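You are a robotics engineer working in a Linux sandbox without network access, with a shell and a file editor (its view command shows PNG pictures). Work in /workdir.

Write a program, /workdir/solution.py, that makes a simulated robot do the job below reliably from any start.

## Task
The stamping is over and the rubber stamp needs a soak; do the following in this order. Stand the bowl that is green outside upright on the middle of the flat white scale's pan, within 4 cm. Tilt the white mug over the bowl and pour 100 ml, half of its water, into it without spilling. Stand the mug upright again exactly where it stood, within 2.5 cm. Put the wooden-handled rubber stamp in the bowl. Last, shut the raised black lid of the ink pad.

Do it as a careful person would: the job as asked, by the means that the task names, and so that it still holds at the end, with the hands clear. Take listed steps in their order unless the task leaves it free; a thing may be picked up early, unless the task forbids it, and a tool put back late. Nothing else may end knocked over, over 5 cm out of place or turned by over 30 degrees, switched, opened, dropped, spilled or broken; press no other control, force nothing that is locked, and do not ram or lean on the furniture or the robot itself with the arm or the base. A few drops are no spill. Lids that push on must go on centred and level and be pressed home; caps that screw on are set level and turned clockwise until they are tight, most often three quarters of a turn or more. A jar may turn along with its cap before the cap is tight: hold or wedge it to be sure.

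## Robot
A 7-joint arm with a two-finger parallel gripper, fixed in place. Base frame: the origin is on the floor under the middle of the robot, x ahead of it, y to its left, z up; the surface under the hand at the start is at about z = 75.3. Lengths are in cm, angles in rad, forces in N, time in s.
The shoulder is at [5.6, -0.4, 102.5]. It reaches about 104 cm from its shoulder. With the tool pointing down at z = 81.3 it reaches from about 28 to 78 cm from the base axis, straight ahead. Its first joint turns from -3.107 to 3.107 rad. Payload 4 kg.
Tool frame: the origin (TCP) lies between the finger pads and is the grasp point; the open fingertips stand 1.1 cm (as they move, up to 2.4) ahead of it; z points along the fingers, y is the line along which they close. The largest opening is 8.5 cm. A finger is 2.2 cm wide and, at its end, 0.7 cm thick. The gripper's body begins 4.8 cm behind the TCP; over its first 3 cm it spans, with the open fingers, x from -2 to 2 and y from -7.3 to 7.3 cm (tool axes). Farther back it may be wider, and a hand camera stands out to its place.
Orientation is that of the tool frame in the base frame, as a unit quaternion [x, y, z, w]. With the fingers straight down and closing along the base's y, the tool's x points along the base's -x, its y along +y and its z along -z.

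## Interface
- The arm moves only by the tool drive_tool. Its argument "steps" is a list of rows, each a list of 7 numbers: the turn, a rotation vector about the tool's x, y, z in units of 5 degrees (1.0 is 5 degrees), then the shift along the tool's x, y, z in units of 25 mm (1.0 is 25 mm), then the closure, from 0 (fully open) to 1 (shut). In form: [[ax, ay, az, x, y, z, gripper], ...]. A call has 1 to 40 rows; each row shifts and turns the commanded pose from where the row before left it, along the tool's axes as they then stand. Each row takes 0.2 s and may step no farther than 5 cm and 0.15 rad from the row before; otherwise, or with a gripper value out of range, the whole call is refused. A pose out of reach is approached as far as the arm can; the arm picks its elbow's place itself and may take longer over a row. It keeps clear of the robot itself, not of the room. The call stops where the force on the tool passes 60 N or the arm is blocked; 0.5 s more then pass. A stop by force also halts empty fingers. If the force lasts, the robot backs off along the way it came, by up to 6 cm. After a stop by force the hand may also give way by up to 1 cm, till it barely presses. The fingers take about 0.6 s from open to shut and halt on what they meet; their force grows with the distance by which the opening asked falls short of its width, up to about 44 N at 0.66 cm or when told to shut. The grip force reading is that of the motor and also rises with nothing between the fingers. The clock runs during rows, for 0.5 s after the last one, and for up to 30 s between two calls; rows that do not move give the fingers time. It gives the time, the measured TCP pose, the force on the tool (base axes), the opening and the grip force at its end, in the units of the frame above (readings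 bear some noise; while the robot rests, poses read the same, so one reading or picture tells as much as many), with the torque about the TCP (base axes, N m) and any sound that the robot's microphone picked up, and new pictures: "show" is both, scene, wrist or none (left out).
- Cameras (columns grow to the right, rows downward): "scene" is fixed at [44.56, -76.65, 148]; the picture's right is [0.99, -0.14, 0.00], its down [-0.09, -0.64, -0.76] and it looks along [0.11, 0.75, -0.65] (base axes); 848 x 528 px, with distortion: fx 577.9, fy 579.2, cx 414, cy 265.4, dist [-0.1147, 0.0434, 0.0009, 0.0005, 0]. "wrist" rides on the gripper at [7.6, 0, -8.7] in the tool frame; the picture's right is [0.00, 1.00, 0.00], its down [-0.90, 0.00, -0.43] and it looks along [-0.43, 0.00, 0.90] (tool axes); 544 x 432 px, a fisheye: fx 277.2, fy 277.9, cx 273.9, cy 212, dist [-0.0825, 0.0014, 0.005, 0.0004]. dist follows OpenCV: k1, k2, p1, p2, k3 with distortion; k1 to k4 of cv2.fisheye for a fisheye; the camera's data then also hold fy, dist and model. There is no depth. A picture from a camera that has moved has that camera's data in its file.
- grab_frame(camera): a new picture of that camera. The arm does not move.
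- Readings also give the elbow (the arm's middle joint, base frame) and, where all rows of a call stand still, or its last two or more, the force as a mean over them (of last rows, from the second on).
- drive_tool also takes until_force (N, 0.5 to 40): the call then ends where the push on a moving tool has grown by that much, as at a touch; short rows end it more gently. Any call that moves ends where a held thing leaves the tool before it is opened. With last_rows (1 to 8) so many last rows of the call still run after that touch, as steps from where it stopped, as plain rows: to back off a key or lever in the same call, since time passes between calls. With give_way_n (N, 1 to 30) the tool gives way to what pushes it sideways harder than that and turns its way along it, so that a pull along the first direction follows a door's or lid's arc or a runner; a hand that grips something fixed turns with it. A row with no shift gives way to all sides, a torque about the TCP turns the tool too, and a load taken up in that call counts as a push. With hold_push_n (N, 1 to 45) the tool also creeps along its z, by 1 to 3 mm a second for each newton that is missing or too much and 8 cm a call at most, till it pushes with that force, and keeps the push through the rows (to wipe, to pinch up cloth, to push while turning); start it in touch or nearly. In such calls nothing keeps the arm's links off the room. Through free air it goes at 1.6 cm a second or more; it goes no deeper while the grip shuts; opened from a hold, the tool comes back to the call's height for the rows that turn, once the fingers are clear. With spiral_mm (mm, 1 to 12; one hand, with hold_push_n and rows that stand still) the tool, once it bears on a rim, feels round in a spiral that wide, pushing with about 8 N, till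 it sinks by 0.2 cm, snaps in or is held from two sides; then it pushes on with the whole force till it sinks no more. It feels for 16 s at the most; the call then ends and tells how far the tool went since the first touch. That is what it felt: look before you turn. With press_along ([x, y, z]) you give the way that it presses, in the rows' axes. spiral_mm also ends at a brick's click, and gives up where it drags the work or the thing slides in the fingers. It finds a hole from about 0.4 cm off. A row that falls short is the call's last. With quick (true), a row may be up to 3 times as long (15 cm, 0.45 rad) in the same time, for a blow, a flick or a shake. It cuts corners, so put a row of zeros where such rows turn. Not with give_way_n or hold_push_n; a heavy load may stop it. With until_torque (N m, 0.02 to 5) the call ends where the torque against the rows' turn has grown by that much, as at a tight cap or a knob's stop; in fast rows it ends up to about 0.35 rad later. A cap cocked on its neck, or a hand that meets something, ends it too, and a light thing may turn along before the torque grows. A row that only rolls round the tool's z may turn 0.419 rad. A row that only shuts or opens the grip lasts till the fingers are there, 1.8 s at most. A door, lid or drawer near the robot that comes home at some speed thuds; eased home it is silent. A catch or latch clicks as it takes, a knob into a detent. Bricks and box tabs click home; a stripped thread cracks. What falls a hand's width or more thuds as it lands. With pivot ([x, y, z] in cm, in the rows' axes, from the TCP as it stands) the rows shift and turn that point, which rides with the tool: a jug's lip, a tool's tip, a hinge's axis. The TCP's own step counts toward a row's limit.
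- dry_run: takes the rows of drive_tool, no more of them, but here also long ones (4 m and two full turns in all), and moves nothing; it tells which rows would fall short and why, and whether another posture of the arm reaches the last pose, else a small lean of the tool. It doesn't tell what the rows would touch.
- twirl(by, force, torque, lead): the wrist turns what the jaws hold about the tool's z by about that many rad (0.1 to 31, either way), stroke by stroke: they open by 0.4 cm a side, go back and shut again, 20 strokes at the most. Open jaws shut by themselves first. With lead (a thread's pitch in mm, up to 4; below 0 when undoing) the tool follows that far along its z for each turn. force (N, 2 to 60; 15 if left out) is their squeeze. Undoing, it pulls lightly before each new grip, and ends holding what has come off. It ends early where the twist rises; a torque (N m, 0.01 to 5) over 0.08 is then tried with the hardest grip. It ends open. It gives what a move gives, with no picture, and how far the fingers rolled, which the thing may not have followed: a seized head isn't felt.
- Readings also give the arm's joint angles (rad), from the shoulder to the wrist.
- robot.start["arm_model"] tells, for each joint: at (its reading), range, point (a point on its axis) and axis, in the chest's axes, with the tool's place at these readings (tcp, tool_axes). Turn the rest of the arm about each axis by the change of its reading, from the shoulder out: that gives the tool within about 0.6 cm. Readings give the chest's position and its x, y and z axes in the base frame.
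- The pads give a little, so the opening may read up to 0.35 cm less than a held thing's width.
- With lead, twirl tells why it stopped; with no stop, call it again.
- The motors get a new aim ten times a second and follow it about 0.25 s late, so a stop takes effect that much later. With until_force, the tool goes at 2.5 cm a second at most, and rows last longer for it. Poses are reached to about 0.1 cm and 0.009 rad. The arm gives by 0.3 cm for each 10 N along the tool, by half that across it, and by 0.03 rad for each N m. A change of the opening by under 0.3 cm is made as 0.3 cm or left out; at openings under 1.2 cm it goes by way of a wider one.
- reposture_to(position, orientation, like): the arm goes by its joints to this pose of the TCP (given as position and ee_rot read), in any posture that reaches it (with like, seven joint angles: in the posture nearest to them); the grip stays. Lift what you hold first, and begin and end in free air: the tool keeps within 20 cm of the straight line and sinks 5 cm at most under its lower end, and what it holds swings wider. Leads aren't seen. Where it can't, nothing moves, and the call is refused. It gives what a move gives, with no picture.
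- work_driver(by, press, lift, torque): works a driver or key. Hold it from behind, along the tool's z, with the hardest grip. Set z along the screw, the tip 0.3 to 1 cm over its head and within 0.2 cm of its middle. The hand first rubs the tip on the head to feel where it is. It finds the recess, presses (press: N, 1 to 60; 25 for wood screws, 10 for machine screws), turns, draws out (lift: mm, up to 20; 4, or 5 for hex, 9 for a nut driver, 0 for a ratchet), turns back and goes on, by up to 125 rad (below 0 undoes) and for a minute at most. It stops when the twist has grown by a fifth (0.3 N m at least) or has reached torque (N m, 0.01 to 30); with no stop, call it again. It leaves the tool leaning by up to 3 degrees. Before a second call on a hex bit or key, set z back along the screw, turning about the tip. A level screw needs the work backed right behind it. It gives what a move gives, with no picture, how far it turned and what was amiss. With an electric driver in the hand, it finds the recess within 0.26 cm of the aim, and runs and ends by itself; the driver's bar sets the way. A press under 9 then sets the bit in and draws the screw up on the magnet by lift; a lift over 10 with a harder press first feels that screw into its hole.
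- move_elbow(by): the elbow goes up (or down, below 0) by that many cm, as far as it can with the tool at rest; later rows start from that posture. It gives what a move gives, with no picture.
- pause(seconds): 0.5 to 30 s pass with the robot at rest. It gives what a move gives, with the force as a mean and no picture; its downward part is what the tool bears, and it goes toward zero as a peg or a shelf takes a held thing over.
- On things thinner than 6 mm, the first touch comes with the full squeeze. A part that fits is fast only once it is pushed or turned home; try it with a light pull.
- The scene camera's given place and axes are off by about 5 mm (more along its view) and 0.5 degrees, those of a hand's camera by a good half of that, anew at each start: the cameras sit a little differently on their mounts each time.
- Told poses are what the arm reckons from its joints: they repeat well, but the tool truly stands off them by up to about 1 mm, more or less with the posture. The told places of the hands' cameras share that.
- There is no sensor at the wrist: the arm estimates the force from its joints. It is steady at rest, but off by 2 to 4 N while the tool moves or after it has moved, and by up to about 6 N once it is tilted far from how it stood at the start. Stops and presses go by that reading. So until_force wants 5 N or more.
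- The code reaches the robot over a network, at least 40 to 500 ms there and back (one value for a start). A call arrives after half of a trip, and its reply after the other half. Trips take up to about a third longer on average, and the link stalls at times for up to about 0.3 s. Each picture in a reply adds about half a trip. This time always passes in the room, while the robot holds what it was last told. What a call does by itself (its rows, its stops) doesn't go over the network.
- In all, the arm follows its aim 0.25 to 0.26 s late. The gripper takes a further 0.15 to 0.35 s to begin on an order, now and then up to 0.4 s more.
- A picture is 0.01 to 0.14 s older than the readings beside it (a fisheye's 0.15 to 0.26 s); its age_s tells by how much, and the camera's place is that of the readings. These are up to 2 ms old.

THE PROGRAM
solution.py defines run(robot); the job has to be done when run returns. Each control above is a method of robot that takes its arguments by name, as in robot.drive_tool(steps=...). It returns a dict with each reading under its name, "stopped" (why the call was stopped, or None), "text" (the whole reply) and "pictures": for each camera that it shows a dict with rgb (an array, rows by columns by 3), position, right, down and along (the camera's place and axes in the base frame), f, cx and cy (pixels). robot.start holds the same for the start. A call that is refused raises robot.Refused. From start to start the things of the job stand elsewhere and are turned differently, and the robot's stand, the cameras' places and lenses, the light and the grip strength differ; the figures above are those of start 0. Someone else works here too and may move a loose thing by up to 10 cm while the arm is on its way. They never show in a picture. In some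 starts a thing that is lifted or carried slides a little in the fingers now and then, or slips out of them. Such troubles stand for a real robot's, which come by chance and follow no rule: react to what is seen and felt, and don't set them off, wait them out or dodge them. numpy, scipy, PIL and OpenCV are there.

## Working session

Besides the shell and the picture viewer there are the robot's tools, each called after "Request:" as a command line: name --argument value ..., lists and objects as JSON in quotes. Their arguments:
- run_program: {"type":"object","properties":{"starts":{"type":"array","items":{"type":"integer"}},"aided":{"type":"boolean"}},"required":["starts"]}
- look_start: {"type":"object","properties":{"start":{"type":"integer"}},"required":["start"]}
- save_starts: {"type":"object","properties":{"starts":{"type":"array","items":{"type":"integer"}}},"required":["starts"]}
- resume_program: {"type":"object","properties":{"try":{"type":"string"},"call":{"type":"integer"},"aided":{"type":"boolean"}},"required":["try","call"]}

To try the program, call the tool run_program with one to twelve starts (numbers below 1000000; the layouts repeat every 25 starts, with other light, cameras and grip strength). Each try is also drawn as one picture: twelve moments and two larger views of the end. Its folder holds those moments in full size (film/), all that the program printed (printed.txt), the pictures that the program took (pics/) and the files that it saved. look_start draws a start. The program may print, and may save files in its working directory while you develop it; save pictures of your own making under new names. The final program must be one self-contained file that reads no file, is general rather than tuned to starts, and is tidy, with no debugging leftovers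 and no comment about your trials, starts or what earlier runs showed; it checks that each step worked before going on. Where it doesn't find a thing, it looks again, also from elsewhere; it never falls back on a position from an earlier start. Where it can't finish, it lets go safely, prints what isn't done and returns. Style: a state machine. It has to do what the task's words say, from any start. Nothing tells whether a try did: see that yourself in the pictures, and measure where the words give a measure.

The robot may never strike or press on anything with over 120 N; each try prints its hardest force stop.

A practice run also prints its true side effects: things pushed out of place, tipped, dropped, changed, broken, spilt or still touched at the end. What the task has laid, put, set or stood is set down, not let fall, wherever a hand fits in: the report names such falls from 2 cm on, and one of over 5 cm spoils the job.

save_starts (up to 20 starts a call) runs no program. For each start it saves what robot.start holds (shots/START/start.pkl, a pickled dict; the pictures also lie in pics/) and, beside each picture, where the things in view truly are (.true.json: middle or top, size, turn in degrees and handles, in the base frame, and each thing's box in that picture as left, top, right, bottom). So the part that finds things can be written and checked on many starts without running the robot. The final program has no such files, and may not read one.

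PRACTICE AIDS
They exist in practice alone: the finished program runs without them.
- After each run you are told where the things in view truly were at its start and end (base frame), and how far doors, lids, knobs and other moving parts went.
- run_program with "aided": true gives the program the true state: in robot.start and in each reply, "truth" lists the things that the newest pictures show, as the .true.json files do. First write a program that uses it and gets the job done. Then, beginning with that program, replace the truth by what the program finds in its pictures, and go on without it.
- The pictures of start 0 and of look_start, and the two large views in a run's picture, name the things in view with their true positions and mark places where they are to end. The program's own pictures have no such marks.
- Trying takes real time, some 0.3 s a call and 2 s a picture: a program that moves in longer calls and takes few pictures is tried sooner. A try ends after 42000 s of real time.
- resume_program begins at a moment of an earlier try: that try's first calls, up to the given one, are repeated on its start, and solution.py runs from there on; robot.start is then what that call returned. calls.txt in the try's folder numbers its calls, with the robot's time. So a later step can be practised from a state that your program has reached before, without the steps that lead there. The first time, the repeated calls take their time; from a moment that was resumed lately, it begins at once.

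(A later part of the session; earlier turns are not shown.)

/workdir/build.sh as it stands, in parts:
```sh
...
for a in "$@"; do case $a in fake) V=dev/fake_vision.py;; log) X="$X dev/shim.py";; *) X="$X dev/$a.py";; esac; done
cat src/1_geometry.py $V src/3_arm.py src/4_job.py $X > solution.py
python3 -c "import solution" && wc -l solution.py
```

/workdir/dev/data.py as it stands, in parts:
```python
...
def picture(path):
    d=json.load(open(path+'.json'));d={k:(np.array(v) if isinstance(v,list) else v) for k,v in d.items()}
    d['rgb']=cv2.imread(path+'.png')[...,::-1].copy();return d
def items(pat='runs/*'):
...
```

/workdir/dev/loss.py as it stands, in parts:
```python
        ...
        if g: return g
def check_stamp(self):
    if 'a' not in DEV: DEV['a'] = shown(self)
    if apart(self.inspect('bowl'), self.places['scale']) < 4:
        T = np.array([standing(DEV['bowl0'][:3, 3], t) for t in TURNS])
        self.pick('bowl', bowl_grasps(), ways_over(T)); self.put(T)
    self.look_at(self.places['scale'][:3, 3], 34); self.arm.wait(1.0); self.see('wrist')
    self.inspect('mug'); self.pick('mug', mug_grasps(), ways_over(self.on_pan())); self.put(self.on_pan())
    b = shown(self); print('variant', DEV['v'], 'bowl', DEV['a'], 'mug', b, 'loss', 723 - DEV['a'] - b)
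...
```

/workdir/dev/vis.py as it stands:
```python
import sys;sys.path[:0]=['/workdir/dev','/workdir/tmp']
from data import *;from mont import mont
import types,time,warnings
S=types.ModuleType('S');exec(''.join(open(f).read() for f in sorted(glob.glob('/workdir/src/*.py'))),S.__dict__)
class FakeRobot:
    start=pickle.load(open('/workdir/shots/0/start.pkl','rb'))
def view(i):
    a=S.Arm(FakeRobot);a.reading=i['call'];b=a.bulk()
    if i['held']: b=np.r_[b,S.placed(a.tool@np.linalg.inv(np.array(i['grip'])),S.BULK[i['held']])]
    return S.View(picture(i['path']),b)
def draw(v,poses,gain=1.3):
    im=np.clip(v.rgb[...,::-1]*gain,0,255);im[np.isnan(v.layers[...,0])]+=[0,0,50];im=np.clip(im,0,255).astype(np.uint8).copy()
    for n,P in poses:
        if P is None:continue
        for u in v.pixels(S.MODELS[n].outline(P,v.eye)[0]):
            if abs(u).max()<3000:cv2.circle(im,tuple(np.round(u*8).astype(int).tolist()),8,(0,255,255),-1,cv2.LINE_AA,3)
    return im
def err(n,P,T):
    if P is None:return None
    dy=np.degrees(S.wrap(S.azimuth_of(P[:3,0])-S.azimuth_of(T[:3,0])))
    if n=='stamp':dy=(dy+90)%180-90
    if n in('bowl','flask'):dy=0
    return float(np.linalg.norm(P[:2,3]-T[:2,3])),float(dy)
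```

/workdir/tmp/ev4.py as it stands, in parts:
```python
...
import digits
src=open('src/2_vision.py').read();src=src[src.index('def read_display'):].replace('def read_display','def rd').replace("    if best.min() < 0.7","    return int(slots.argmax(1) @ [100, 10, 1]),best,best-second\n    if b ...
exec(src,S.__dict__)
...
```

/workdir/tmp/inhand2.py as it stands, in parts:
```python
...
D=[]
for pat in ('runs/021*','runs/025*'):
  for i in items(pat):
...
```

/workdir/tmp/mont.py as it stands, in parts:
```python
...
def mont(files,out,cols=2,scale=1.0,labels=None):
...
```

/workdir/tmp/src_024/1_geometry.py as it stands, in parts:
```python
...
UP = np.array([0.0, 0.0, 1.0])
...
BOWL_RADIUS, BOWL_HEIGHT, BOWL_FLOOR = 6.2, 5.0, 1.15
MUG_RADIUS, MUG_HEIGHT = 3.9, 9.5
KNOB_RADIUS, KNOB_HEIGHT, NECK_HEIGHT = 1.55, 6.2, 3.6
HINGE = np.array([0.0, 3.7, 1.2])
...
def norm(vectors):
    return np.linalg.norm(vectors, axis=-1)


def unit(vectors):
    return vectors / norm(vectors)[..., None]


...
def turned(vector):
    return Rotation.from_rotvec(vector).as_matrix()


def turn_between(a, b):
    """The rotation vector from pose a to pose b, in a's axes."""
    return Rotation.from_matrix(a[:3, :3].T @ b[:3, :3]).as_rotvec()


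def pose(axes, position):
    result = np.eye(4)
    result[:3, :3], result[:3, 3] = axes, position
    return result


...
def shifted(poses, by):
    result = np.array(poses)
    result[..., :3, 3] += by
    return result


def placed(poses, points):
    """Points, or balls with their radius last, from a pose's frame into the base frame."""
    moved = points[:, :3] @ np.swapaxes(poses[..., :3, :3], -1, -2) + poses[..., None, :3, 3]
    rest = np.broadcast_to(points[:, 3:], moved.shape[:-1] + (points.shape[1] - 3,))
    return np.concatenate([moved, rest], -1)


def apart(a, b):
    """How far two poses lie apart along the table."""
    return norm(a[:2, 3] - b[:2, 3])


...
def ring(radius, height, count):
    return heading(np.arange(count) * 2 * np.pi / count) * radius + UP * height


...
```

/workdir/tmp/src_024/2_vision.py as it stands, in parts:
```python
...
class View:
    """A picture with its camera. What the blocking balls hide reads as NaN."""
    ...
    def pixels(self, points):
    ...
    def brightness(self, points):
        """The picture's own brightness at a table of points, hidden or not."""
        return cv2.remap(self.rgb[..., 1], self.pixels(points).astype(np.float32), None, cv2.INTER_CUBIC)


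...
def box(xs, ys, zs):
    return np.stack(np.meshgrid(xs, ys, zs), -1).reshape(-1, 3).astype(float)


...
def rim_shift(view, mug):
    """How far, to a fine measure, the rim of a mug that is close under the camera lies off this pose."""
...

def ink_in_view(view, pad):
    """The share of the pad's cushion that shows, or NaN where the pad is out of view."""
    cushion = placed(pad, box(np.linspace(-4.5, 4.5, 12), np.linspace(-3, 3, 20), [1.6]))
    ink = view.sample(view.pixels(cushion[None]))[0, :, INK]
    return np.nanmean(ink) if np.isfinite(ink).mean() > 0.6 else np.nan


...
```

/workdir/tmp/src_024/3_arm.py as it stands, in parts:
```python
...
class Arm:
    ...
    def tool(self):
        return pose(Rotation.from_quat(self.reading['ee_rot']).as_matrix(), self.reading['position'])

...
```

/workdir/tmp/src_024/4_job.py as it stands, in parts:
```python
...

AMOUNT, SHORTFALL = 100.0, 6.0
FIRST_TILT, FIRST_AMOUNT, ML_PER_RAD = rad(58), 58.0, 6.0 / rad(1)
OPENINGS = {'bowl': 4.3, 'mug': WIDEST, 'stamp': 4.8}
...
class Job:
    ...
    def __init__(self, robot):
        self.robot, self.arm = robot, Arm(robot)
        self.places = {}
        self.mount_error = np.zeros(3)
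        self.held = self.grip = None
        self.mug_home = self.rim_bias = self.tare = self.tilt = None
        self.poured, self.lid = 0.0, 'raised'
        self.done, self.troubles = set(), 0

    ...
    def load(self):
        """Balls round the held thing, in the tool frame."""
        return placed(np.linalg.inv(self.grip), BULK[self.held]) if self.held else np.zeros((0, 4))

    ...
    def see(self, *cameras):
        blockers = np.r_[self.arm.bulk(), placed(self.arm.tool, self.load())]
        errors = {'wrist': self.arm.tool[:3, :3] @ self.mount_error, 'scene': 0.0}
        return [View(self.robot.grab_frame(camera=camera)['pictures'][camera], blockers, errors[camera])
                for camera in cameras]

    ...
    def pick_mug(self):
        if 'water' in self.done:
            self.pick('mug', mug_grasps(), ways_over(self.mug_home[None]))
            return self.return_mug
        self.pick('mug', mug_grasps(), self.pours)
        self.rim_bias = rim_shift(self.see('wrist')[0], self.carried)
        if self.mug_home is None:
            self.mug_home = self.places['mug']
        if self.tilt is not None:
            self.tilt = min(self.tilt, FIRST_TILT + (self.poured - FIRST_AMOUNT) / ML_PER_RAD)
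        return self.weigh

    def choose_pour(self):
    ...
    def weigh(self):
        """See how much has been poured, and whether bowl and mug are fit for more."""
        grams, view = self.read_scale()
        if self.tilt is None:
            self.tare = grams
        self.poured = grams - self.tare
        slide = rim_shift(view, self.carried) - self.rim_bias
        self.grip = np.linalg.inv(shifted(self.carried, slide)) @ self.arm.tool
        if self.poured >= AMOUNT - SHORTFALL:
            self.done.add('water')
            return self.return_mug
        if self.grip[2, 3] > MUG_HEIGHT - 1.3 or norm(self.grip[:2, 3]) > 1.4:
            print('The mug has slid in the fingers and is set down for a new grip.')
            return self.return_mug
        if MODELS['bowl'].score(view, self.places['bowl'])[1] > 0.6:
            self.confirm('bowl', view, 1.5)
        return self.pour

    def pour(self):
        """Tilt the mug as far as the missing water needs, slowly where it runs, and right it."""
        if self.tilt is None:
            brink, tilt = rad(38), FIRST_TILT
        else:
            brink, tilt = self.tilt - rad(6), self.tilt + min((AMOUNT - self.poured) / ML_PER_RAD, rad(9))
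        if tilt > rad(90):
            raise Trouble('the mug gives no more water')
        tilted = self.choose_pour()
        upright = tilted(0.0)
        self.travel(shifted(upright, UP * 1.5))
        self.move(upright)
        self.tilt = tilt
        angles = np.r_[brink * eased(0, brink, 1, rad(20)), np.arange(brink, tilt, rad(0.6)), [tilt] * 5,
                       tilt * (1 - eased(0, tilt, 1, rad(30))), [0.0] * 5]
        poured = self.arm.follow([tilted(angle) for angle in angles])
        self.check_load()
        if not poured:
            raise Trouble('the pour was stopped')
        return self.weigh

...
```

View /workdir/tmp/a.png

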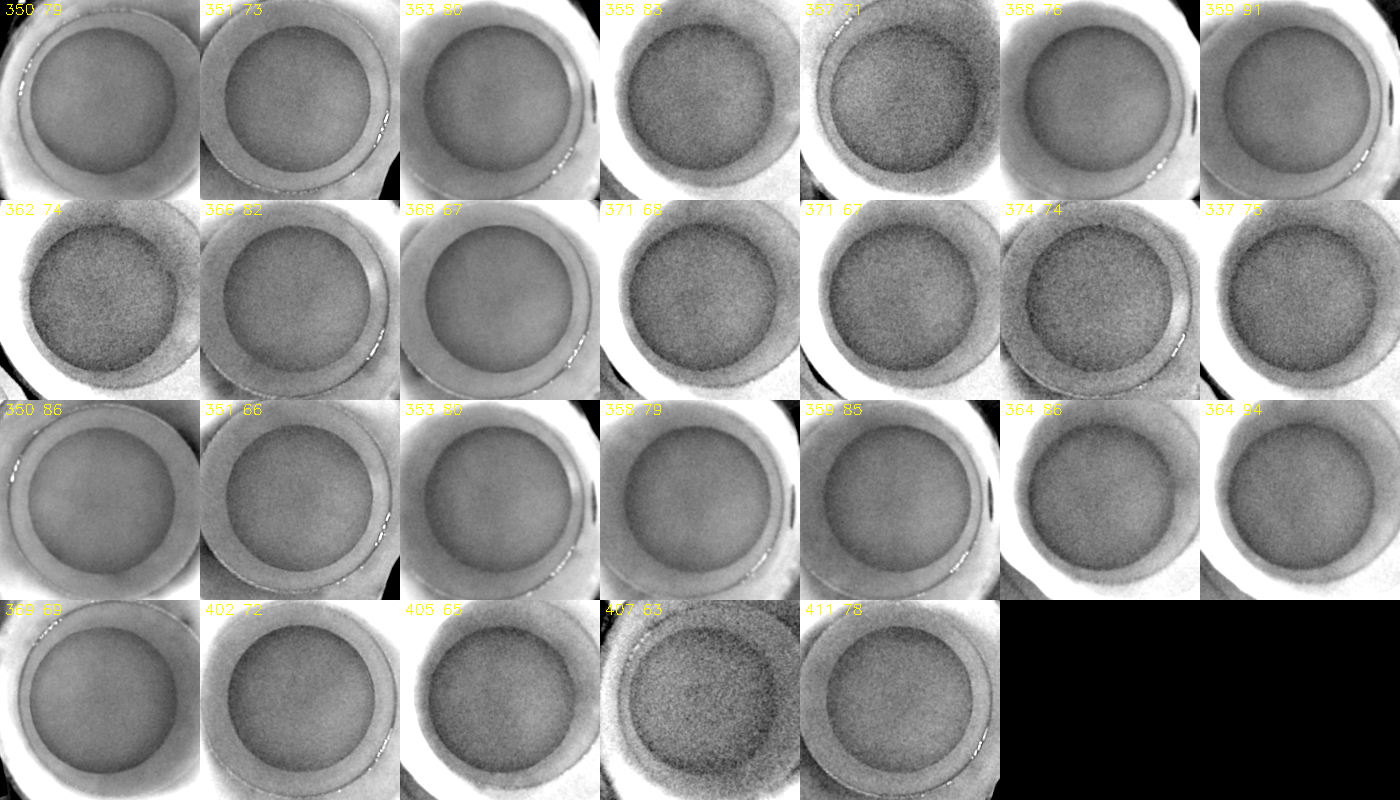

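```bash
cd /workdir && cat > tmp/inhand3.py <<'E'
import sys;sys.path.insert(0,'dev')
from vis import *
D=pickle.load(open('tmp/inhand.pkl','rb'))
def floor_shift(view,mug,R=3.65,gap=0.15,n=80):
    steps=np.arange(-3.2,3.25,0.08);shifts=S.box(steps,steps,[0])
    inner,outer=(view.brightness(S.placed(mug,S.ring(R+g,0.6,n))+shifts[:,None]) for g in(-gap,gap))
    sc=np.tanh((outer-inner)/(0.05*(inner+outer)+1)).mean(1)
    b=np.argsort(-sc)[:5];far=np.linalg.norm(shifts-shifts[b[0]],axis=1)>0.6
    return shifts[b].mean(0),sc[b[0]],sc[far].max()
o='';E=[];last=None
for i in D:
    v=view(i);T=tool(i['call'])
    if i['state']=='pick_mug':
        G=np.array(i['grip']);P=T@np.linalg.inv(G);r=S.rim_shift(v,P);f,s,s2=floor_shift(v,S.shifted(P,r));b=P[:3,:3].T@f
        print(o);o=i['run'][-3:]+' ref(%.1f %.1f s%.2f/%.2f)'%(*np.degrees(b[:2]/8.8),s,s2);continue
    if last==i['n']-2:continue
    last=i['n']
    P=T@np.linalg.inv(G);r=S.rim_shift(v,P);f,s,s2=floor_shift(v,S.shifted(P,r));f=f-P[:3,:3]@b
    ax=P[:3,2]*8.8-f;tilt=np.degrees(np.arctan2(np.hypot(*ax[:2]),ax[2]))
    fw=S.unit(T[:3,2]*[1,1,0]);t=i['T']['mug']
    o+=' | %+.1f,%+.1f t%d s%.2f/%.2f'%(np.degrees(-f@fw/8.8),np.degrees(-f@T[:3,1]/8.8),t['tilt'],s,s2);E.append(tilt-t['tilt'])
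print(o);print(np.mean(E),np.std(E),np.abs(E).max())
E
time python3 tmp/inhand3.py
```

```text
350 ref(1.3 0.3 s0.79/0.42) | -0.3,-0.2 t1 s0.80/0.42 | -0.5,-0.2 t0 s0.80/0.45 | -1.2,+0.1 t1 s0.59/0.47
351 ref(-0.8 -0.1 s0.88/0.39) | -0.0,+0.1 t1 s0.85/0.40 | -2.7,-0.1 t4 s0.89/0.41 | -3.1,+0.1 t4 s0.78/0.42
353 ref(-0.7 -0.4 s0.74/0.43) | -0.1,+0.2 t0 s0.79/0.45 | -0.2,+1.0 t1 s0.85/0.43 | -0.5,+0.9 t1 s0.67/0.43
355 ref(0.3 -0.9 s0.78/0.43) | -0.3,-0.2 t1 s0.84/0.46 | -3.5,-0.1 t4 s0.85/0.44 | -3.1,-0.4 t4 s0.77/0.45 | -2.9,-0.3 t4 s0.73/0.47
357 ref(1.2 -0.2 s0.72/0.45) | +1.3,+0.1 t1 s0.74/0.53 | +1.1,+0.2 t1 s0.84/0.49 | +1.2,+0.5 t1 s0.69/0.47
358 ref(-0.8 -0.3 s0.79/0.45) | -0.3,+0.1 t0 s0.79/0.45 | -0.1,+0.2 t1 s0.84/0.44 | +0.1,+0.7 t0 s0.71/0.42
359 ref(-1.1 0.2 s0.77/0.43) | -0.1,+0.1 t0 s0.78/0.40 | -0.0,+0.1 t1 s0.81/0.42 | -0.6,+0.4 t0 s0.62/0.43
362 ref(1.0 -0.6 s0.79/0.44) | -0.1,-0.1 t0 s0.76/0.48 | -0.1,-0.1 t0 s0.85/0.51 | +0.1,+0.1 t0 s0.84/0.50 | -0.4,-0.5 t1 s0.75/0.48
366 ref(-0.9 -0.2 s0.78/0.43) | +0.2,+0.1 t0 s0.80/0.37 | +0.3,-0.1 t0 s0.85/0.39 | -0.8,+0.4 t0 s0.69/0.42
368 ref(-0.2 -0.1 s0.84/0.38) | -0.5,-0.2 t1 s0.80/0.39 | -0.3,-0.1 t0 s0.83/0.39 | -0.5,+0.5 t1 s0.70/0.43
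371 ref(1.0 -1.1 s0.77/0.44)
371 ref(1.0 -1.0 s0.80/0.44) | +0.7,+1.1 t1 s0.86/0.49 | +2.8,+1.0 t3 s0.86/0.49 | +3.4,+0.7 t3 s0.75/0.47
374 ref(-0.3 -0.4 s0.74/0.42) | +0.7,+0.4 t1 s0.75/0.43 | +0.2,+0.3 t0 s0.84/0.47 | -0.0,+0.5 t0 s0.74/0.46
337 ref(0.7 -0.5 s0.72/0.44) | +0.5,-0.8 t1 s0.81/0.45 | +0.4,-1.1 t0 s0.80/0.46 | +0.7,-0.7 t0 s0.87/0.48 | +0.5,-1.1 t1 s0.74/0.47 | +0.9,-1.2 t0 s0.77/0.46
350 ref(0.4 0.3 s0.76/0.39) | -0.5,+0.1 t0 s0.83/0.39 | +0.1,+0.3 t0 s0.86/0.41 | -0.8,+0.3 t0 s0.70/0.43
351 ref(-0.2 -0.4 s0.84/0.39) | -0.3,-0.2 t0 s0.85/0.41 | -4.4,-0.9 t5 s0.89/0.41 | -4.6,-0.6 t5 s0.83/0.43 | -9.4,-0.5 t11 s0.79/0.43 | -8.9,-0.8 t11 s0.79/0.42
353 ref(-0.5 0.0 s0.75/0.43) | +0.4,+0.3 t0 s0.81/0.48 | -5.6,+1.2 t7 s0.86/0.42 | -5.4,+1.4 t7 s0.82/0.46 | -4.8,+1.6 t7 s0.74/0.45
358 ref(-1.0 -0.1 s0.79/0.42) | +0.3,+0.0 t1 s0.76/0.44 | +0.3,+0.2 t0 s0.85/0.44 | +0.2,+0.8 t0 s0.70/0.41
359 ref(-0.8 -0.4 s0.78/0.43) | -0.3,-0.0 t1 s0.77/0.39 | -0.0,-0.3 t0 s0.80/0.41 | -0.5,+0.2 t0 s0.55/0.44
364 ref(0.5 -1.1 s0.78/0.44)
364 ref(0.5 -1.3 s0.82/0.43) | +0.0,-0.0 t1 s0.81/0.47 | +0.5,+0.1 t0 s0.85/0.46 | -2.7,-0.1 t4 s0.76/0.47 | +0.1,-0.1 t1 s0.70/0.47
369 ref(1.2 0.2 s0.74/0.42) | +0.1,+0.2 t1 s0.83/0.45 | +0.8,+0.2 t0 s0.85/0.43 | +0.5,+0.3 t0 s0.77/0.42
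402 ref(0.4 -0.3 s0.89/0.44) | -0.0,+0.1 t1 s0.84/0.44 | -0.3,+0.3 t0 s0.88/0.44 | -0.1,+1.1 t0 s0.79/0.43
405 ref(0.7 -0.1 s0.81/0.43) | -0.3,-0.2 t0 s0.87/0.45 | +1.6,-0.2 t2 s0.85/0.47 | +2.6,-0.1 t2 s0.77/0.46
407 ref(1.2 0.3 s0.64/0.46) | -0.4,-0.1 t0 s0.71/0.43 | -0.3,-0.2 t0 s0.74/0.45 | -1.6,+0.1 t0 s0.55/0.47
411 ref(-0.2 0.1 s0.81/0.41) | -0.2,+0.4 t0 s0.84/0.41 | -2.6,-0.4 t3 s0.86/0.42 | -16.5,-0.2 t18 s0.83/0.43 | -9.3,+0.6 t11 s0.57/0.43
-0.012953496068369244 0.7760964585856334 1.9354693856444198
real	1m10.988s
user	1m4.947s
sys	0m7.815s
```

```bash
cd /workdir && cat > tmp/pan.py <<'E'
import sys;sys.path.insert(0,'dev')
from vis import *
I=items('runs/025*');ims=[];L=[]
for r in sorted({i['run'] for i in I}):
    J=[i for i in I if i['run']==r and i['state']=='check_stamp' and i['cam']=='wrist']
    k=max(n for n,i in enumerate(J) if i['held']=='bowl') if any(i['held']=='bowl' for i in J) else None
    P=[i for i in J if not i['held'] and i['poses']['bowl'] is not None and S.apart(i['poses']['bowl'],i['poses']['scale'])>8]
    i=P[0];v=view(i);sc=i['poses']['scale']
    a=np.linspace(-14,14,330);pts=S.placed(sc,S.box(a,-a-1.5,[0])).reshape(330,330,3)
    im=cv2.remap(v.rgb[...,::-1].astype(np.uint8),v.pixels(pts).astype(np.float32),None,cv2.INTER_CUBIC)
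    ims.append(im);L.append(r[-3:]+' '+[l for l in open('runs/'+r+'/printed.txt') if 'variant' in l][0].strip().replace('variant ','V').replace('bowl','b').replace('mug','m'))
mont(ims,'tmp/a.png',4,1.0,L)
E
python3 tmp/pan.py
```

```text
(no output)
```

View /workdir/tmp/a.png

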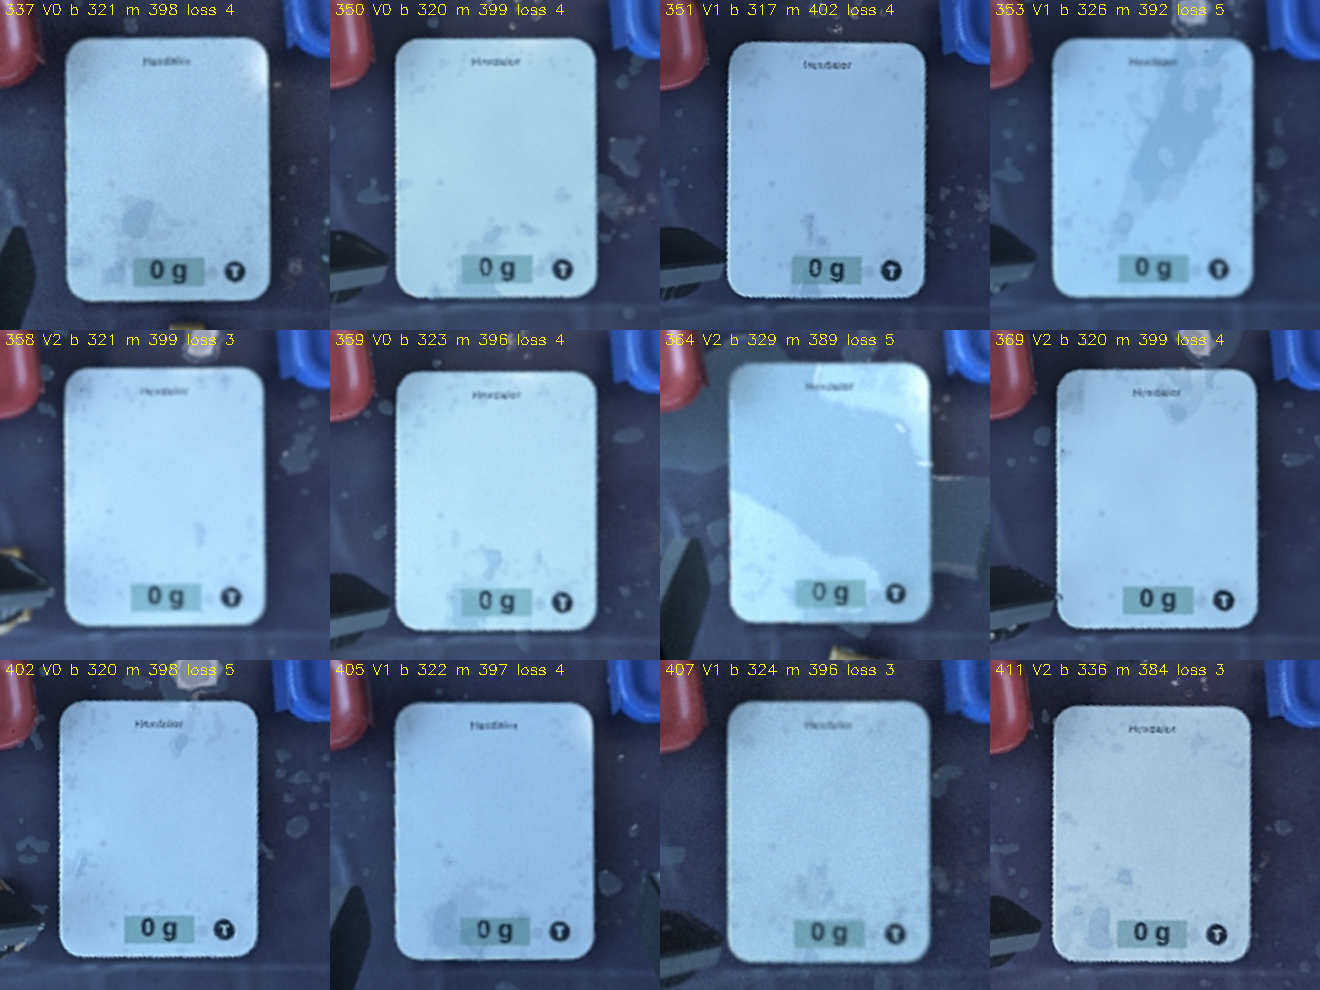

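```bash
cd /workdir; ls runs | grep -E '^00[4-8]'; for r in runs/00[4-8]*; do echo $r $(ls $r/pics | grep -c png); done; cat dev/exp5.py | tail -50; cat runs/008*/printed.txt | tail -40 | cut -c1-160
```

```text
004_start0
005_start0
006_start0
008_start120
008_start20
008_start45
008_start95
runs/004_start0 82
runs/005_start0 16
runs/006_start0 10
runs/008_start120 22
runs/008_start20 22
runs/008_start45 22
runs/008_start95 22
    b=np.array(tr['weighing bowl']['centre']);b[2]=75
    al=r(18);be=r(30);u=horiz(r(-100));t=np.cross(UP,u)
    n=u*np.cos(al)-UP*np.sin(al);d=-u*np.sin(al)-UP*np.cos(al)
    z=d*np.cos(be)+t*np.sin(be);y=n;R=np.c_[np.cross(y,z),y,z]
    G=pose(R,b+u*6.1+UP*5.1)
    a.grip=.5
    a.go(shift(G,-z*7),show='wrist');show(a,'weighing bowl')
    b=np.array(truth(a.last)['weighing bowl']['centre']);b[2]=75;G=pose(R,b+u*6.1+UP*5.1)
    a.go(shift(G,-z*7));a.go(G,v=2)
    a.setgrip(1.,6)
    a.go(shift(G,UP*6),v=1.5,show='wrist');show(a,'weighing bowl')
    p=np.array(tr['table scale pan']['top'])
    M=yawed(p,r(-35))@pose(np.eye(3),-b)@G
    a.go(shift(M,UP*4.2),v=2.5,show='wrist');show(a,'weighing bowl')
    a.go(shift(M,UP*1.),v=1)
    a.go(shift(M,-UP*1.5),v=.2,ease=False,until_force=6)
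    a.setgrip(.6,6)
    a.go(shift(a.cmd,-M[:3,2]*7),v=1.5,show='wrist');show(a,'weighing bowl')
    b=np.array(truth(a.last)['weighing bowl']['centre']);b[2]=76.8
    a.go(shift(a.cmd,UP*8))
    def grasp(c,az):
        f=horiz(az)
        if kind=='body': return pose(aim(az,r(45)),c+UP*7.2),-f*7,0.,horiz(az+r(psi))
        u=horiz(az+r(90));return pose(aim(az,r(55)),c+u*3.5-f*.5+UP*9.4),UP*5,.7,-u
    def pick(c,az):
        G,back,g,lip=grasp(c,az);a.grip=g
        a.go(shift(G,back+UP*9),show='wrist');show(a,'mug')
        c=mugpose(a,tr);G,back,g,lip=grasp(c,az)
        a.go(shift(G,back+UP*9));a.go(shift(G,back));a.go(G,v=1);a.setgrip(1.,6)
        a.go(shift(G,UP*7),v=1,show='wrist');show(a,'mug');return G,c,lip
    def weigh(show_last):
        c=p+[-6.8,-8.9,0];W,back,g,_=grasp(c,r(-40))
        a.go(shift(W,UP*7),v=2.5,w=.08);a.go(shift(W,UP*1),v=1.5);a.go(shift(W,-UP*1.5),v=.2,ease=False,until_force=7)
        a.setgrip(g,6);a.go(shift(a.cmd,back),v=1);a.go(shift(a.cmd,UP*10))
        a.go(lookpose(p+[1.5,-8,0],25,r(-20),r(88)));a.setgrip(g,5,'both');show(a,'mug','weighing bowl');return c
    pick(mugpose(a,tr),r(-7));c=weigh(0)
    G,c,lip=pick(c,r(-40))
    L=pose(np.c_[lip,np.cross(UP,lip),UP],c+UP*9.5+lip*3.9)
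    LG=np.linalg.inv(L)@G
    l=horiz(r(-105))
    def at(th):
        R=np.c_[l,np.cross(UP,l),UP]@Rot.from_rotvec([0,th,0]).as_matrix()
        return pose(R,b+l*OFF+UP*(5.+GAP+min(9.5*np.cos(th),(6.2+OFF)/max(np.tan(th),1e-3))))@LG
    a.go(at(0),v=2.5,w=.08)
    a.follow([at(r(x)) for x in np.linspace(0,36,14)[1:]],show='wrist');show(a,'mug')
    for lo,hi in ((36,53),(53,64)):
        a.follow([at(r(x)) for x in np.linspace(lo,hi,int((hi-lo)/rate*5)+1)[1:]],show='both');show(a,'mug')
    a.follow([at(r(x)) for x in np.linspace(64,0,14)[1:]]);show(a,'mug')
    a.follow([a.cmd]*6,show='both')
    weigh(1)
t 51.0 [54.88, -9.27, 98.0] F [-1.2, -0.3, 0.0] w 0.0
   TRUE mug [52.7, -9.2, 79.7] {'yaw': 173.0, 'tilt': 0}
t 56.1 [71.37, -38.53, 99.63] F [1.4, 2.2, 2.7] w 0.0
t 58.0 [71.22, -38.53, 93.57] F [1.1, 3.1, 0.5] w 0.0
t 61.3 [71.25, -38.51, 91.11] F [1.6, 1.0, 1.3] w 0.0
t 64.0 [71.23, -38.53, 91.12] F [1.5, 1.1, 1.2] w 8.52
t 66.9 [65.89, -33.95, 91.18] F [1.6, 1.1, 0.1] w 8.52
t 68.4 [65.98, -33.95, 101.17] F [0.8, 1.2, -0.3] w 8.52
t 71.0 [76.21, -36.41, 99.16] F [0.3, 1.2, 0.6] w 8.52
t 72.8 [76.22, -36.4, 99.15] F [0.2, 1.2, 0.5] w 8.52
   TRUE mug [52.7, -9.2, 79.7] {'yaw': 173.0, 'tilt': 0}
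   TRUE weighing bowl [78.5, -29.9, 79.3] {'yaw': 142.0, 'tilt': 0}
t 75.6 [66.07, -34.01, 101.53] F [1.1, 1.9, 0.3] w 8.52
   TRUE mug [52.7, -9.2, 79.7] {'yaw': 173.0, 'tilt': 0}
t 78.8 [49.52, -4.79, 99.88] F [1.2, 1.8, 0.5] w 8.52
t 80.9 [49.39, -4.78, 91.03] F [-0.5, 1.0, 0.7] w 8.52
t 84.6 [54.71, -9.29, 90.86] F [1.9, 1.9, -0.2] w 8.52
t 87.3 [54.71, -9.29, 90.85] F [2.0, 1.8, -0.3] w 0.0
t 90.2 [54.85, -9.3, 97.9] F [0.5, 0.7, -1.0] w 0.0
   TRUE mug [52.7, -9.2, 79.7] {'yaw': 173.0, 'tilt': 0}
t 94.8 [79.45, -27.01, 98.21] F [1.8, 2.1, 0.9] w 0.0
t 98.2 [79.59, -26.45, 99.21] F [-0.6, 0.0, -0.4] w 0.0
   TRUE mug [52.7, -9.2, 79.7] {'yaw': 173.0, 'tilt': 0}
t 104.6 [79.47, -26.73, 98.24] F [-0.7, 0.4, 0.1] w 0.0
   TRUE mug [52.7, -9.2, 79.7] {'yaw': 173.0, 'tilt': 0}
t 109.2 [79.36, -27.13, 97.1] F [-1.3, 0.0, 0.3] w 0.0
   TRUE mug [52.7, -9.2, 79.7] {'yaw': 173.0, 'tilt': 0}
t 112.8 [79.48, -26.97, 98.33] F [0.7, 0.7, 0.8] w 0.0
   TRUE mug [52.7, -9.2, 79.7] {'yaw': 173.0, 'tilt': 0}
t 114.7 [79.48, -26.97, 98.32] F [0.8, 1.1, 0.9] w 0.0
t 117.4 [71.38, -38.43, 99.68] F [0.6, 1.2, 0.8] w 0.0
t 119.3 [71.26, -38.49, 93.58] F [1.8, 1.2, 1.1] w 0.0
t 122.6 [71.27, -38.51, 91.08] F [1.1, 0.6, 1.1] w 0.0
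t 125.3 [71.25, -38.53, 91.08] F [1.0, 0.8, 1.2] w 8.48
t 128.2 [65.94, -33.95, 91.12] F [1.5, 0.9, 0.7] w 8.48
t 129.9 [66.05, -33.93, 101.12] F [1.8, 2.5, 1.6] w 8.48
t 132.0 [76.31, -36.43, 99.08] F [-0.1, 1.0, 0.5] w 8.48
t 133.7 [76.28, -36.39, 99.08] F [-0.4, 1.3, -0.3] w 8.48
   TRUE mug [52.7, -9.2, 79.7] {'yaw': 173.0, 'tilt': 0}
   TRUE weighing bowl [78.5, -29.9, 79.3] {'yaw': 142.0, 'tilt': 0}
```

```bash
cd /workdir && ls runs/008_start20/pics | grep png | tr '\n' ' '; head -12 dev/exp5.py | cut -c1-250; python3 - <<'E'
import sys;sys.path.insert(0,'dev')
from vis import *
ims=[];L=[]
for r in ('20','45','95','120'):
    fs=sorted(glob.glob('runs/008_start%s/pics/*_scene.png'%r))
    for f in fs[-4:-2]:
        v=S.View(picture(f[:-4]),np.zeros((0,4)));u=v.pixels(np.array([[78.5,-29.9,83.]]))[0].astype(int)
        im=cv2.imread(f)[u[1]-50:u[1]+50,u[0]-60:u[0]+60];ims.append(im);L.append(r+' '+f[-13:-4])
mont(ims,'tmp/a.png',4,3.0,L)
E
```

```text
000_scene.png 000_wrist.png 004_wrist.png 005_wrist.png 010_wrist.png 011_wrist.png 017_wrist.png 019_wrist.png 026_wrist.png 037_scene.png 037_wrist.png 038_wrist.png 044_wrist.png 047_wrist.png 049_scene.png 049_wrist.png 050_scene.png 050_wrist.png 052_scene.png 052_wrist.png 062_scene.png 062_wrist.png VAR={587.8:('pinch',0,1.,3.),550.7:('pinch',0,1.,7.),461.9:('body',-60,1.,3.),547.1:('body',-30,1.,5.)}
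def mugpose(a,tr):
    m=truth(a.last).get('mug') or tr['mug'];c=np.array(m['centre'])-1.9*horiz(np.radians(m['yaw']));c[2]=m['foot_top_z'][0];return c
def run(robot):
    a=Arm(robot); r=np.radians; K=Kin(robot.start); tr=truth(robot.start)
    kind,psi,OFF,rate=VAR[round(robot.start['pictures']['scene']['f'],1)];print(kind,psi,OFF,rate);GAP=.8
    a.go(shift(a.cmd,UP*8))
    T=pose(aim(0,r(65),0),[60,-10,105])
    q,e=K.ik(T,[-.4,.3,0,1.5,0,1.2,0])
    a.last=robot.reposture_to(position=T[:3,3].tolist(),orientation=Rot.from_matrix(T[:3,:3]).as_quat().tolist(),like=q.tolist());a.cmd=T
    a.follow([T],show='wrist');tr.update(truth(a.last))
    b=np.array(tr['weighing bowl']['centre']);b[2]=75
```

View /workdir/tmp/a.png

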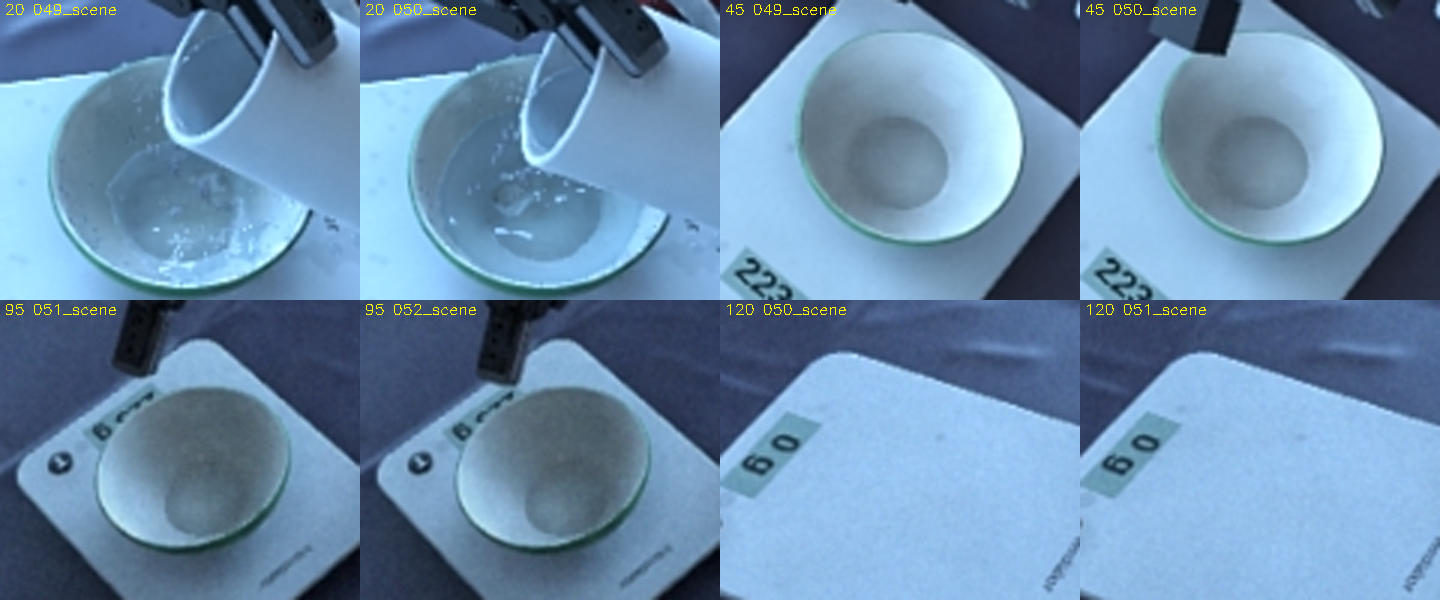

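```bash
cd /workdir && python3 - <<'E'
import re
def sub(f,a,b):
    s=open(f).read();assert s.count(a)==1,(f,a,s.count(a));open(f,'w').write(s.replace(a,b))
sub('src/1_geometry.py',"MUG_RADIUS, MUG_HEIGHT = 3.9, 9.5\n","MUG_RADIUS, MUG_HEIGHT, MUG_BORE, MUG_DEPTH = 3.9, 9.5, 3.5, 8.0\n")
sub('src/2_vision.py','''def ink_in_view(''','''def mug_in_view(view, mug, axis):
    """The pose of a held mug, which may have slid and turned about an axis, by its rim and its floor."""
    mug = shifted(mug, rim_shift(view, mug))
    steps = np.arange(-3.0, 3.05, 0.08)
    shifts = box(steps, steps, [0])
    floors = (placed(mug, ring(MUG_BORE + gap, MUG_HEIGHT - MUG_DEPTH, 80)) for gap in (-0.15, 0.15))
    inner, outer = (view.brightness(floor + shifts[:, None]) for floor in floors)
    scores = np.tanh((outer - inner) / (0.05 * (inner + outer) + 1)).mean(1)
    if scores.max() < 0.55:
        return mug
    turn = np.cross(shifts[np.argsort(-scores)[:5]].mean(0), UP) @ axis / MUG_DEPTH
    rim = mug[:3, 3] + mug[:3, 2] * MUG_HEIGHT
    return pose(turned(axis * turn), rim) @ shifted(mug, -rim)


def ink_in_view(''')
sub('src/4_job.py',"AMOUNT, SHORTFALL = 100.0, 6.0\nFIRST_TILT, FIRST_AMOUNT, ML_PER_RAD = rad(58), 58.0, 6.0 / rad(1)","AMOUNT, SHORTFALL = 100.0, 8.0\nFIRST_TILT, FIRST_AMOUNT, ML_PER_RAD = rad(58), 57.0, 5.8 / rad(1)")
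sub('src/4_job.py',"self.mug_home = self.rim_bias = self.tare","self.mug_home = self.mug_bias = self.tare")
sub('src/4_job.py','''        self.rim_bias = rim_shift(self.see('wrist')[0], self.carried)
        if self.mug_home is None:
            self.mug_home = self.places['mug']
        if self.tilt is not None:
            self.tilt = min(self.tilt, FIRST_TILT + (self.poured - FIRST_AMOUNT) / ML_PER_RAD)
        return self.weigh
''','''        seen = mug_in_view(self.see('wrist')[0], self.carried, self.arm.tool[:3, 1])
        self.mug_bias = np.linalg.inv(seen) @ self.carried
        if self.mug_home is None:
            self.mug_home = self.places['mug']
        return self.weigh

    def follow_mug(self, view):
        """Take up a slide of the mug in the fingers. If it has turned, the last tilt is in doubt by as much."""
        seen = mug_in_view(view, self.carried, self.arm.tool[:3, 1]) @ self.mug_bias
        turn = norm(turn_between(seen, self.carried))
        if turn > rad(1.5) or norm((seen - self.carried)[:3, 3]) > 0.4:
            self.grip = np.linalg.inv(seen) @ self.arm.tool
            if self.tilt is not None:
                likely = FIRST_TILT + (self.poured - FIRST_AMOUNT) / ML_PER_RAD
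                self.tilt = np.clip(likely, self.tilt - turn, self.tilt + turn)
''')
sub('src/4_job.py','''        slide = rim_shift(view, self.carried) - self.rim_bias
        self.grip = np.linalg.inv(shifted(self.carried, slide)) @ self.arm.tool
''','''        self.follow_mug(view)
''')
sub('src/4_job.py',"/ ML_PER_RAD, rad(9))","/ ML_PER_RAD, rad(11))")
E
cat > tmp/inhand4.py <<'E'
import sys;sys.path.insert(0,'dev')
from vis import *
D=pickle.load(open('tmp/inhand.pkl','rb'))
o='';last=None
for i in D:
    v=view(i);T=tool(i['call'])
    if i['state']=='pick_mug':
        G=np.array(i['grip']);P=T@np.linalg.inv(G);B=np.linalg.inv(S.mug_in_view(v,P,T[:3,1]))@P
        print(o);o=i['run'][-3:]+' ref %.1f'%np.degrees(S.norm(S.turn_between(np.eye(4),B)));continue
    if last==i['n']-2:continue
    last=i['n'];P=T@np.linalg.inv(G);t0=time.process_time()
    Q=S.mug_in_view(v,P,T[:3,1])@B;dt=time.process_time()-t0;t=i['T']['mug']
    o+=' | %+.1f d%.2f (t%d e%.1f)'%(np.degrees((P[:3,:3]@S.turn_between(P,Q))@T[:3,1]),S.norm((Q-P)[:3,3]),t['tilt'],S.norm(np.array(t['centre'])-S.placed(Q,np.array([[1.9,0,4.75]]))[0]))
print(o,dt)
E
python3 tmp/inhand4.py
```

```text
350 ref 0.5 | +0.7 d0.07 (t1 e0.2) | +0.7 d0.05 (t0 e0.1) | +1.7 d0.25 (t1 e0.2)
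351 ref 0.4 | +0.0 d0.04 (t1 e0.1) | +2.8 d0.56 (t4 e0.1) | +3.4 d0.58 (t4 e0.1)
353 ref 0.0 | +0.1 d0.11 (t0 e0.2) | -0.1 d0.20 (t1 e0.2) | +0.4 d0.25 (t1 e0.2)
355 ref 0.2 | +0.3 d0.08 (t1 e0.2) | +3.5 d0.64 (t4 e0.1) | +3.3 d0.60 (t4 e0.2) | +4.7 d0.87 (t4 e0.2)
357 ref 0.7 | -1.4 d0.31 (t1 e0.6) | -1.6 d0.32 (t1 e0.7) | -1.2 d0.25 (t1 e0.6)
358 ref 0.1 | +0.2 d0.08 (t0 e0.2) | +0.1 d0.06 (t1 e0.2) | +0.0 d0.04 (t0 e0.3)
359 ref 0.4 | +0.3 d0.09 (t0 e0.2) | +0.2 d0.06 (t1 e0.2) | +1.0 d0.18 (t0 e0.2)
362 ref 0.5 | +0.1 d0.02 (t0 e0.3) | -0.1 d0.08 (t0 e0.4) | -0.4 d0.12 (t0 e0.4) | +0.4 d0.04 (t1 e0.4)
366 ref 0.5 | -0.1 d0.09 (t0 e0.1) | -0.2 d0.12 (t0 e0.1) | +0.9 d0.19 (t0 e0.1)
368 ref 0.1 | +0.5 d0.10 (t1 e0.2) | +0.2 d0.08 (t0 e0.2) | +1.2 d0.20 (t1 e0.1)
371 ref 0.7
371 ref 0.3 | -0.3 d0.24 (t1 e0.2) | -2.8 d0.45 (t3 e0.2) | -3.5 d0.57 (t3 e0.2)
374 ref 0.1 | -0.7 d0.09 (t1 e0.2) | -0.4 d0.05 (t0 e0.2) | +0.3 d0.17 (t0 e0.2)
337 ref 0.2 | -0.5 d0.09 (t1 e0.4) | -0.3 d0.12 (t0 e0.3) | -0.7 d0.09 (t0 e0.4) | -0.4 d0.10 (t1 e0.3) | -0.6 d0.16 (t0 e0.3)
350 ref 0.4 | +0.5 d0.08 (t0 e0.1) | -0.1 d0.05 (t0 e0.1) | +1.3 d0.19 (t0 e0.1)
351 ref 0.1 | +0.3 d0.04 (t0 e0.1) | +4.3 d0.72 (t5 e0.1) | +4.6 d0.78 (t5 e0.1) | +9.3 d1.39 (t11 e0.0) | +9.0 d1.36 (t11 e0.1)
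353 ref 0.1 | -0.5 d0.11 (t0 e0.3) | +5.8 d1.12 (t7 e0.2) | +5.2 d1.00 (t7 e0.1) | +4.8 d1.01 (t7 e0.1)
358 ref 0.3 | -0.2 d0.15 (t1 e0.3) | -0.3 d0.16 (t0 e0.2) | -0.0 d0.10 (t0 e0.2)
359 ref 0.1 | +0.4 d0.07 (t1 e0.2) | +0.1 d0.07 (t0 e0.3) | +1.3 d0.23 (t0 e0.2)
364 ref 0.2
364 ref 0.5 | -0.1 d0.05 (t1 e0.2) | -0.9 d0.14 (t0 e0.2) | +2.5 d0.46 (t4 e0.2) | -0.1 d0.60 (t1 e0.4)
369 ref 0.4 | -0.1 d0.07 (t1 e0.1) | -0.8 d0.09 (t0 e0.1) | -0.3 d0.04 (t0 e0.1)
402 ref 0.6 | -0.1 d0.08 (t1 e0.2) | +0.2 d0.16 (t0 e0.2) | +0.2 d0.22 (t0 e0.2)
405 ref 0.2 | +0.6 d0.09 (t0 e0.2) | -1.6 d0.42 (t2 e0.1) | -2.8 d0.50 (t2 e0.2)
407 ref 0.5 | +0.3 d0.13 (t0 e0.3) | +0.4 d0.09 (t0 e0.3) | +5.9 d0.84 (t0 e0.4)
411 ref 0.1 | +0.4 d0.08 (t0 e0.1) | +2.7 d0.54 (t3 e0.1) | +16.9 d3.27 (t18 e0.2) | +0.1 d0.48 (t11 e0.9) 0.5911325309999995
```

```bash
cd /workdir && cat > tmp/inhand5.py <<'E'
import sys;sys.path.insert(0,'dev')
from vis import *
D=pickle.load(open('tmp/inhand.pkl','rb'));V=[];last=None
for k,i in enumerate(D):
    if last==i['n']-2 and i['state']!='pick_mug':continue
    last=i['n'];v=view(i);T=tool(i['call'])
    if i['state']=='pick_mug':G=np.array(i['grip'])
    P=T@np.linalg.inv(G);V.append([i,v,T,S.shifted(P,S.rim_shift(v,P))])
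for k,x in enumerate(V): x.append(x[0]['state']=='weigh' and (k+1==len(V) or V[k+1][0]['state']=='pick_mug'))
steps=np.arange(-3.0,3.05,0.08);shifts=S.box(steps,steps,[0])
for R,dep,gap in((3.5,8,.15),(3.5,8,.1),(3.5,8.4,.15),(3.5,8.4,.1),(3.5,7.6,.12),(3.6,8.4,.1),(3.6,8.8,.1),(3.6,8.8,.15),(3.4,8,.12)):
    sc={0:[],1:[]};er={0:[],1:[]}
    for i,v,T,P,fin in V:
        a,b=(v.brightness(S.placed(P,S.ring(R+g,9.5-dep,80))+shifts[:,None]) for g in(-gap,gap))
        s=np.tanh((b-a)/(0.05*(a+b)+1)).mean(1);t=np.degrees(np.cross(shifts[np.argsort(-s)[:5]].mean(0),S.UP)@T[:3,1]/dep)
        sc[fin].append(s.max())
        if i['state']=='pick_mug':ref=t;continue
        er[fin].append(abs(t-ref)-i['T']['mug']['tilt'])
    print(R,dep,gap,*('| score min %.2f med %.2f err %.2f sd %.2f max %.1f'%(min(sc[f]),np.median(sc[f]),np.mean(er[f]),np.std(er[f]),np.abs(er[f]).max()) for f in(0,1)))
E
python3 tmp/inhand5.py
```

```text
3.5 8 0.15 | score min 0.64 med 0.83 err -0.23 sd 0.67 max 1.8 | score min 0.48 med 0.65 err 0.49 sd 1.58 max 5.9
3.5 8 0.1 | score min 0.54 med 0.78 err -0.21 sd 0.62 max 1.9 | score min 0.45 med 0.51 err 0.29 sd 1.45 max 5.9
3.5 8.4 0.15 | score min 0.52 med 0.73 err 0.00 sd 1.21 max 5.3 | score min 0.60 med 0.80 err -0.01 sd 1.39 max 5.5
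3.5 8.4 0.1 | score min 0.36 med 0.54 err 0.44 sd 1.66 max 5.7 | score min 0.52 med 0.75 err 0.31 sd 1.45 max 5.1
3.5 7.6 0.12 | score min 0.40 med 0.78 err 0.34 sd 1.65 max 9.9 | score min 0.38 med 0.50 err 4.32 sd 5.22 max 17.2
3.6 8.4 0.1 | score min 0.51 med 0.79 err -0.24 sd 0.69 max 2.3 | score min 0.41 med 0.49 err 0.26 sd 1.97 max 5.8
3.6 8.8 0.1 | score min 0.42 med 0.64 err -0.15 sd 0.77 max 2.1 | score min 0.48 med 0.68 err 0.02 sd 1.27 max 4.8
3.6 8.8 0.15 | score min 0.59 med 0.77 err -0.28 sd 0.67 max 1.9 | score min 0.58 med 0.78 err -0.29 sd 0.84 max 2.2
3.4 8 0.12 | score min 0.38 med 0.51 err 2.23 sd 3.34 max 12.4 | score min 0.57 med 0.81 err 2.40 sd 3.87 max 12.6
```

```bash
cd /workdir && sed -i 's/^for R,dep,gap in(.*/for R,dep,gap in((3.5,8.15,.15),(3.5,8.2,.15),(3.5,8.2,.18),(3.45,7.9,.16),(3.5,8.25,.2),(3.55,8.5,.17)):/' tmp/inhand5.py && python3 tmp/inhand5.py
```

```text
3.5 8.15 0.15 | score min 0.68 med 0.82 err -0.21 sd 0.63 max 1.6 | score min 0.56 med 0.73 err 0.10 sd 1.42 max 5.6
3.5 8.2 0.15 | score min 0.67 med 0.81 err -0.21 sd 0.60 max 1.5 | score min 0.55 med 0.75 err 0.03 sd 1.36 max 5.4
3.5 8.2 0.18 | score min 0.70 med 0.82 err -0.23 sd 0.66 max 1.7 | score min 0.59 med 0.78 err -0.17 sd 0.88 max 2.1
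3.45 7.9 0.16 | score min 0.72 med 0.83 err -0.20 sd 0.66 max 1.8 | score min 0.59 med 0.74 err -0.08 sd 0.91 max 2.2
3.5 8.25 0.2 | score min 0.69 med 0.82 err -0.24 sd 0.69 max 2.0 | score min 0.62 med 0.80 err -0.20 sd 0.91 max 2.4
3.55 8.5 0.17 | score min 0.68 med 0.81 err -0.25 sd 0.66 max 1.9 | score min 0.60 med 0.79 err -0.24 sd 0.89 max 2.4
```

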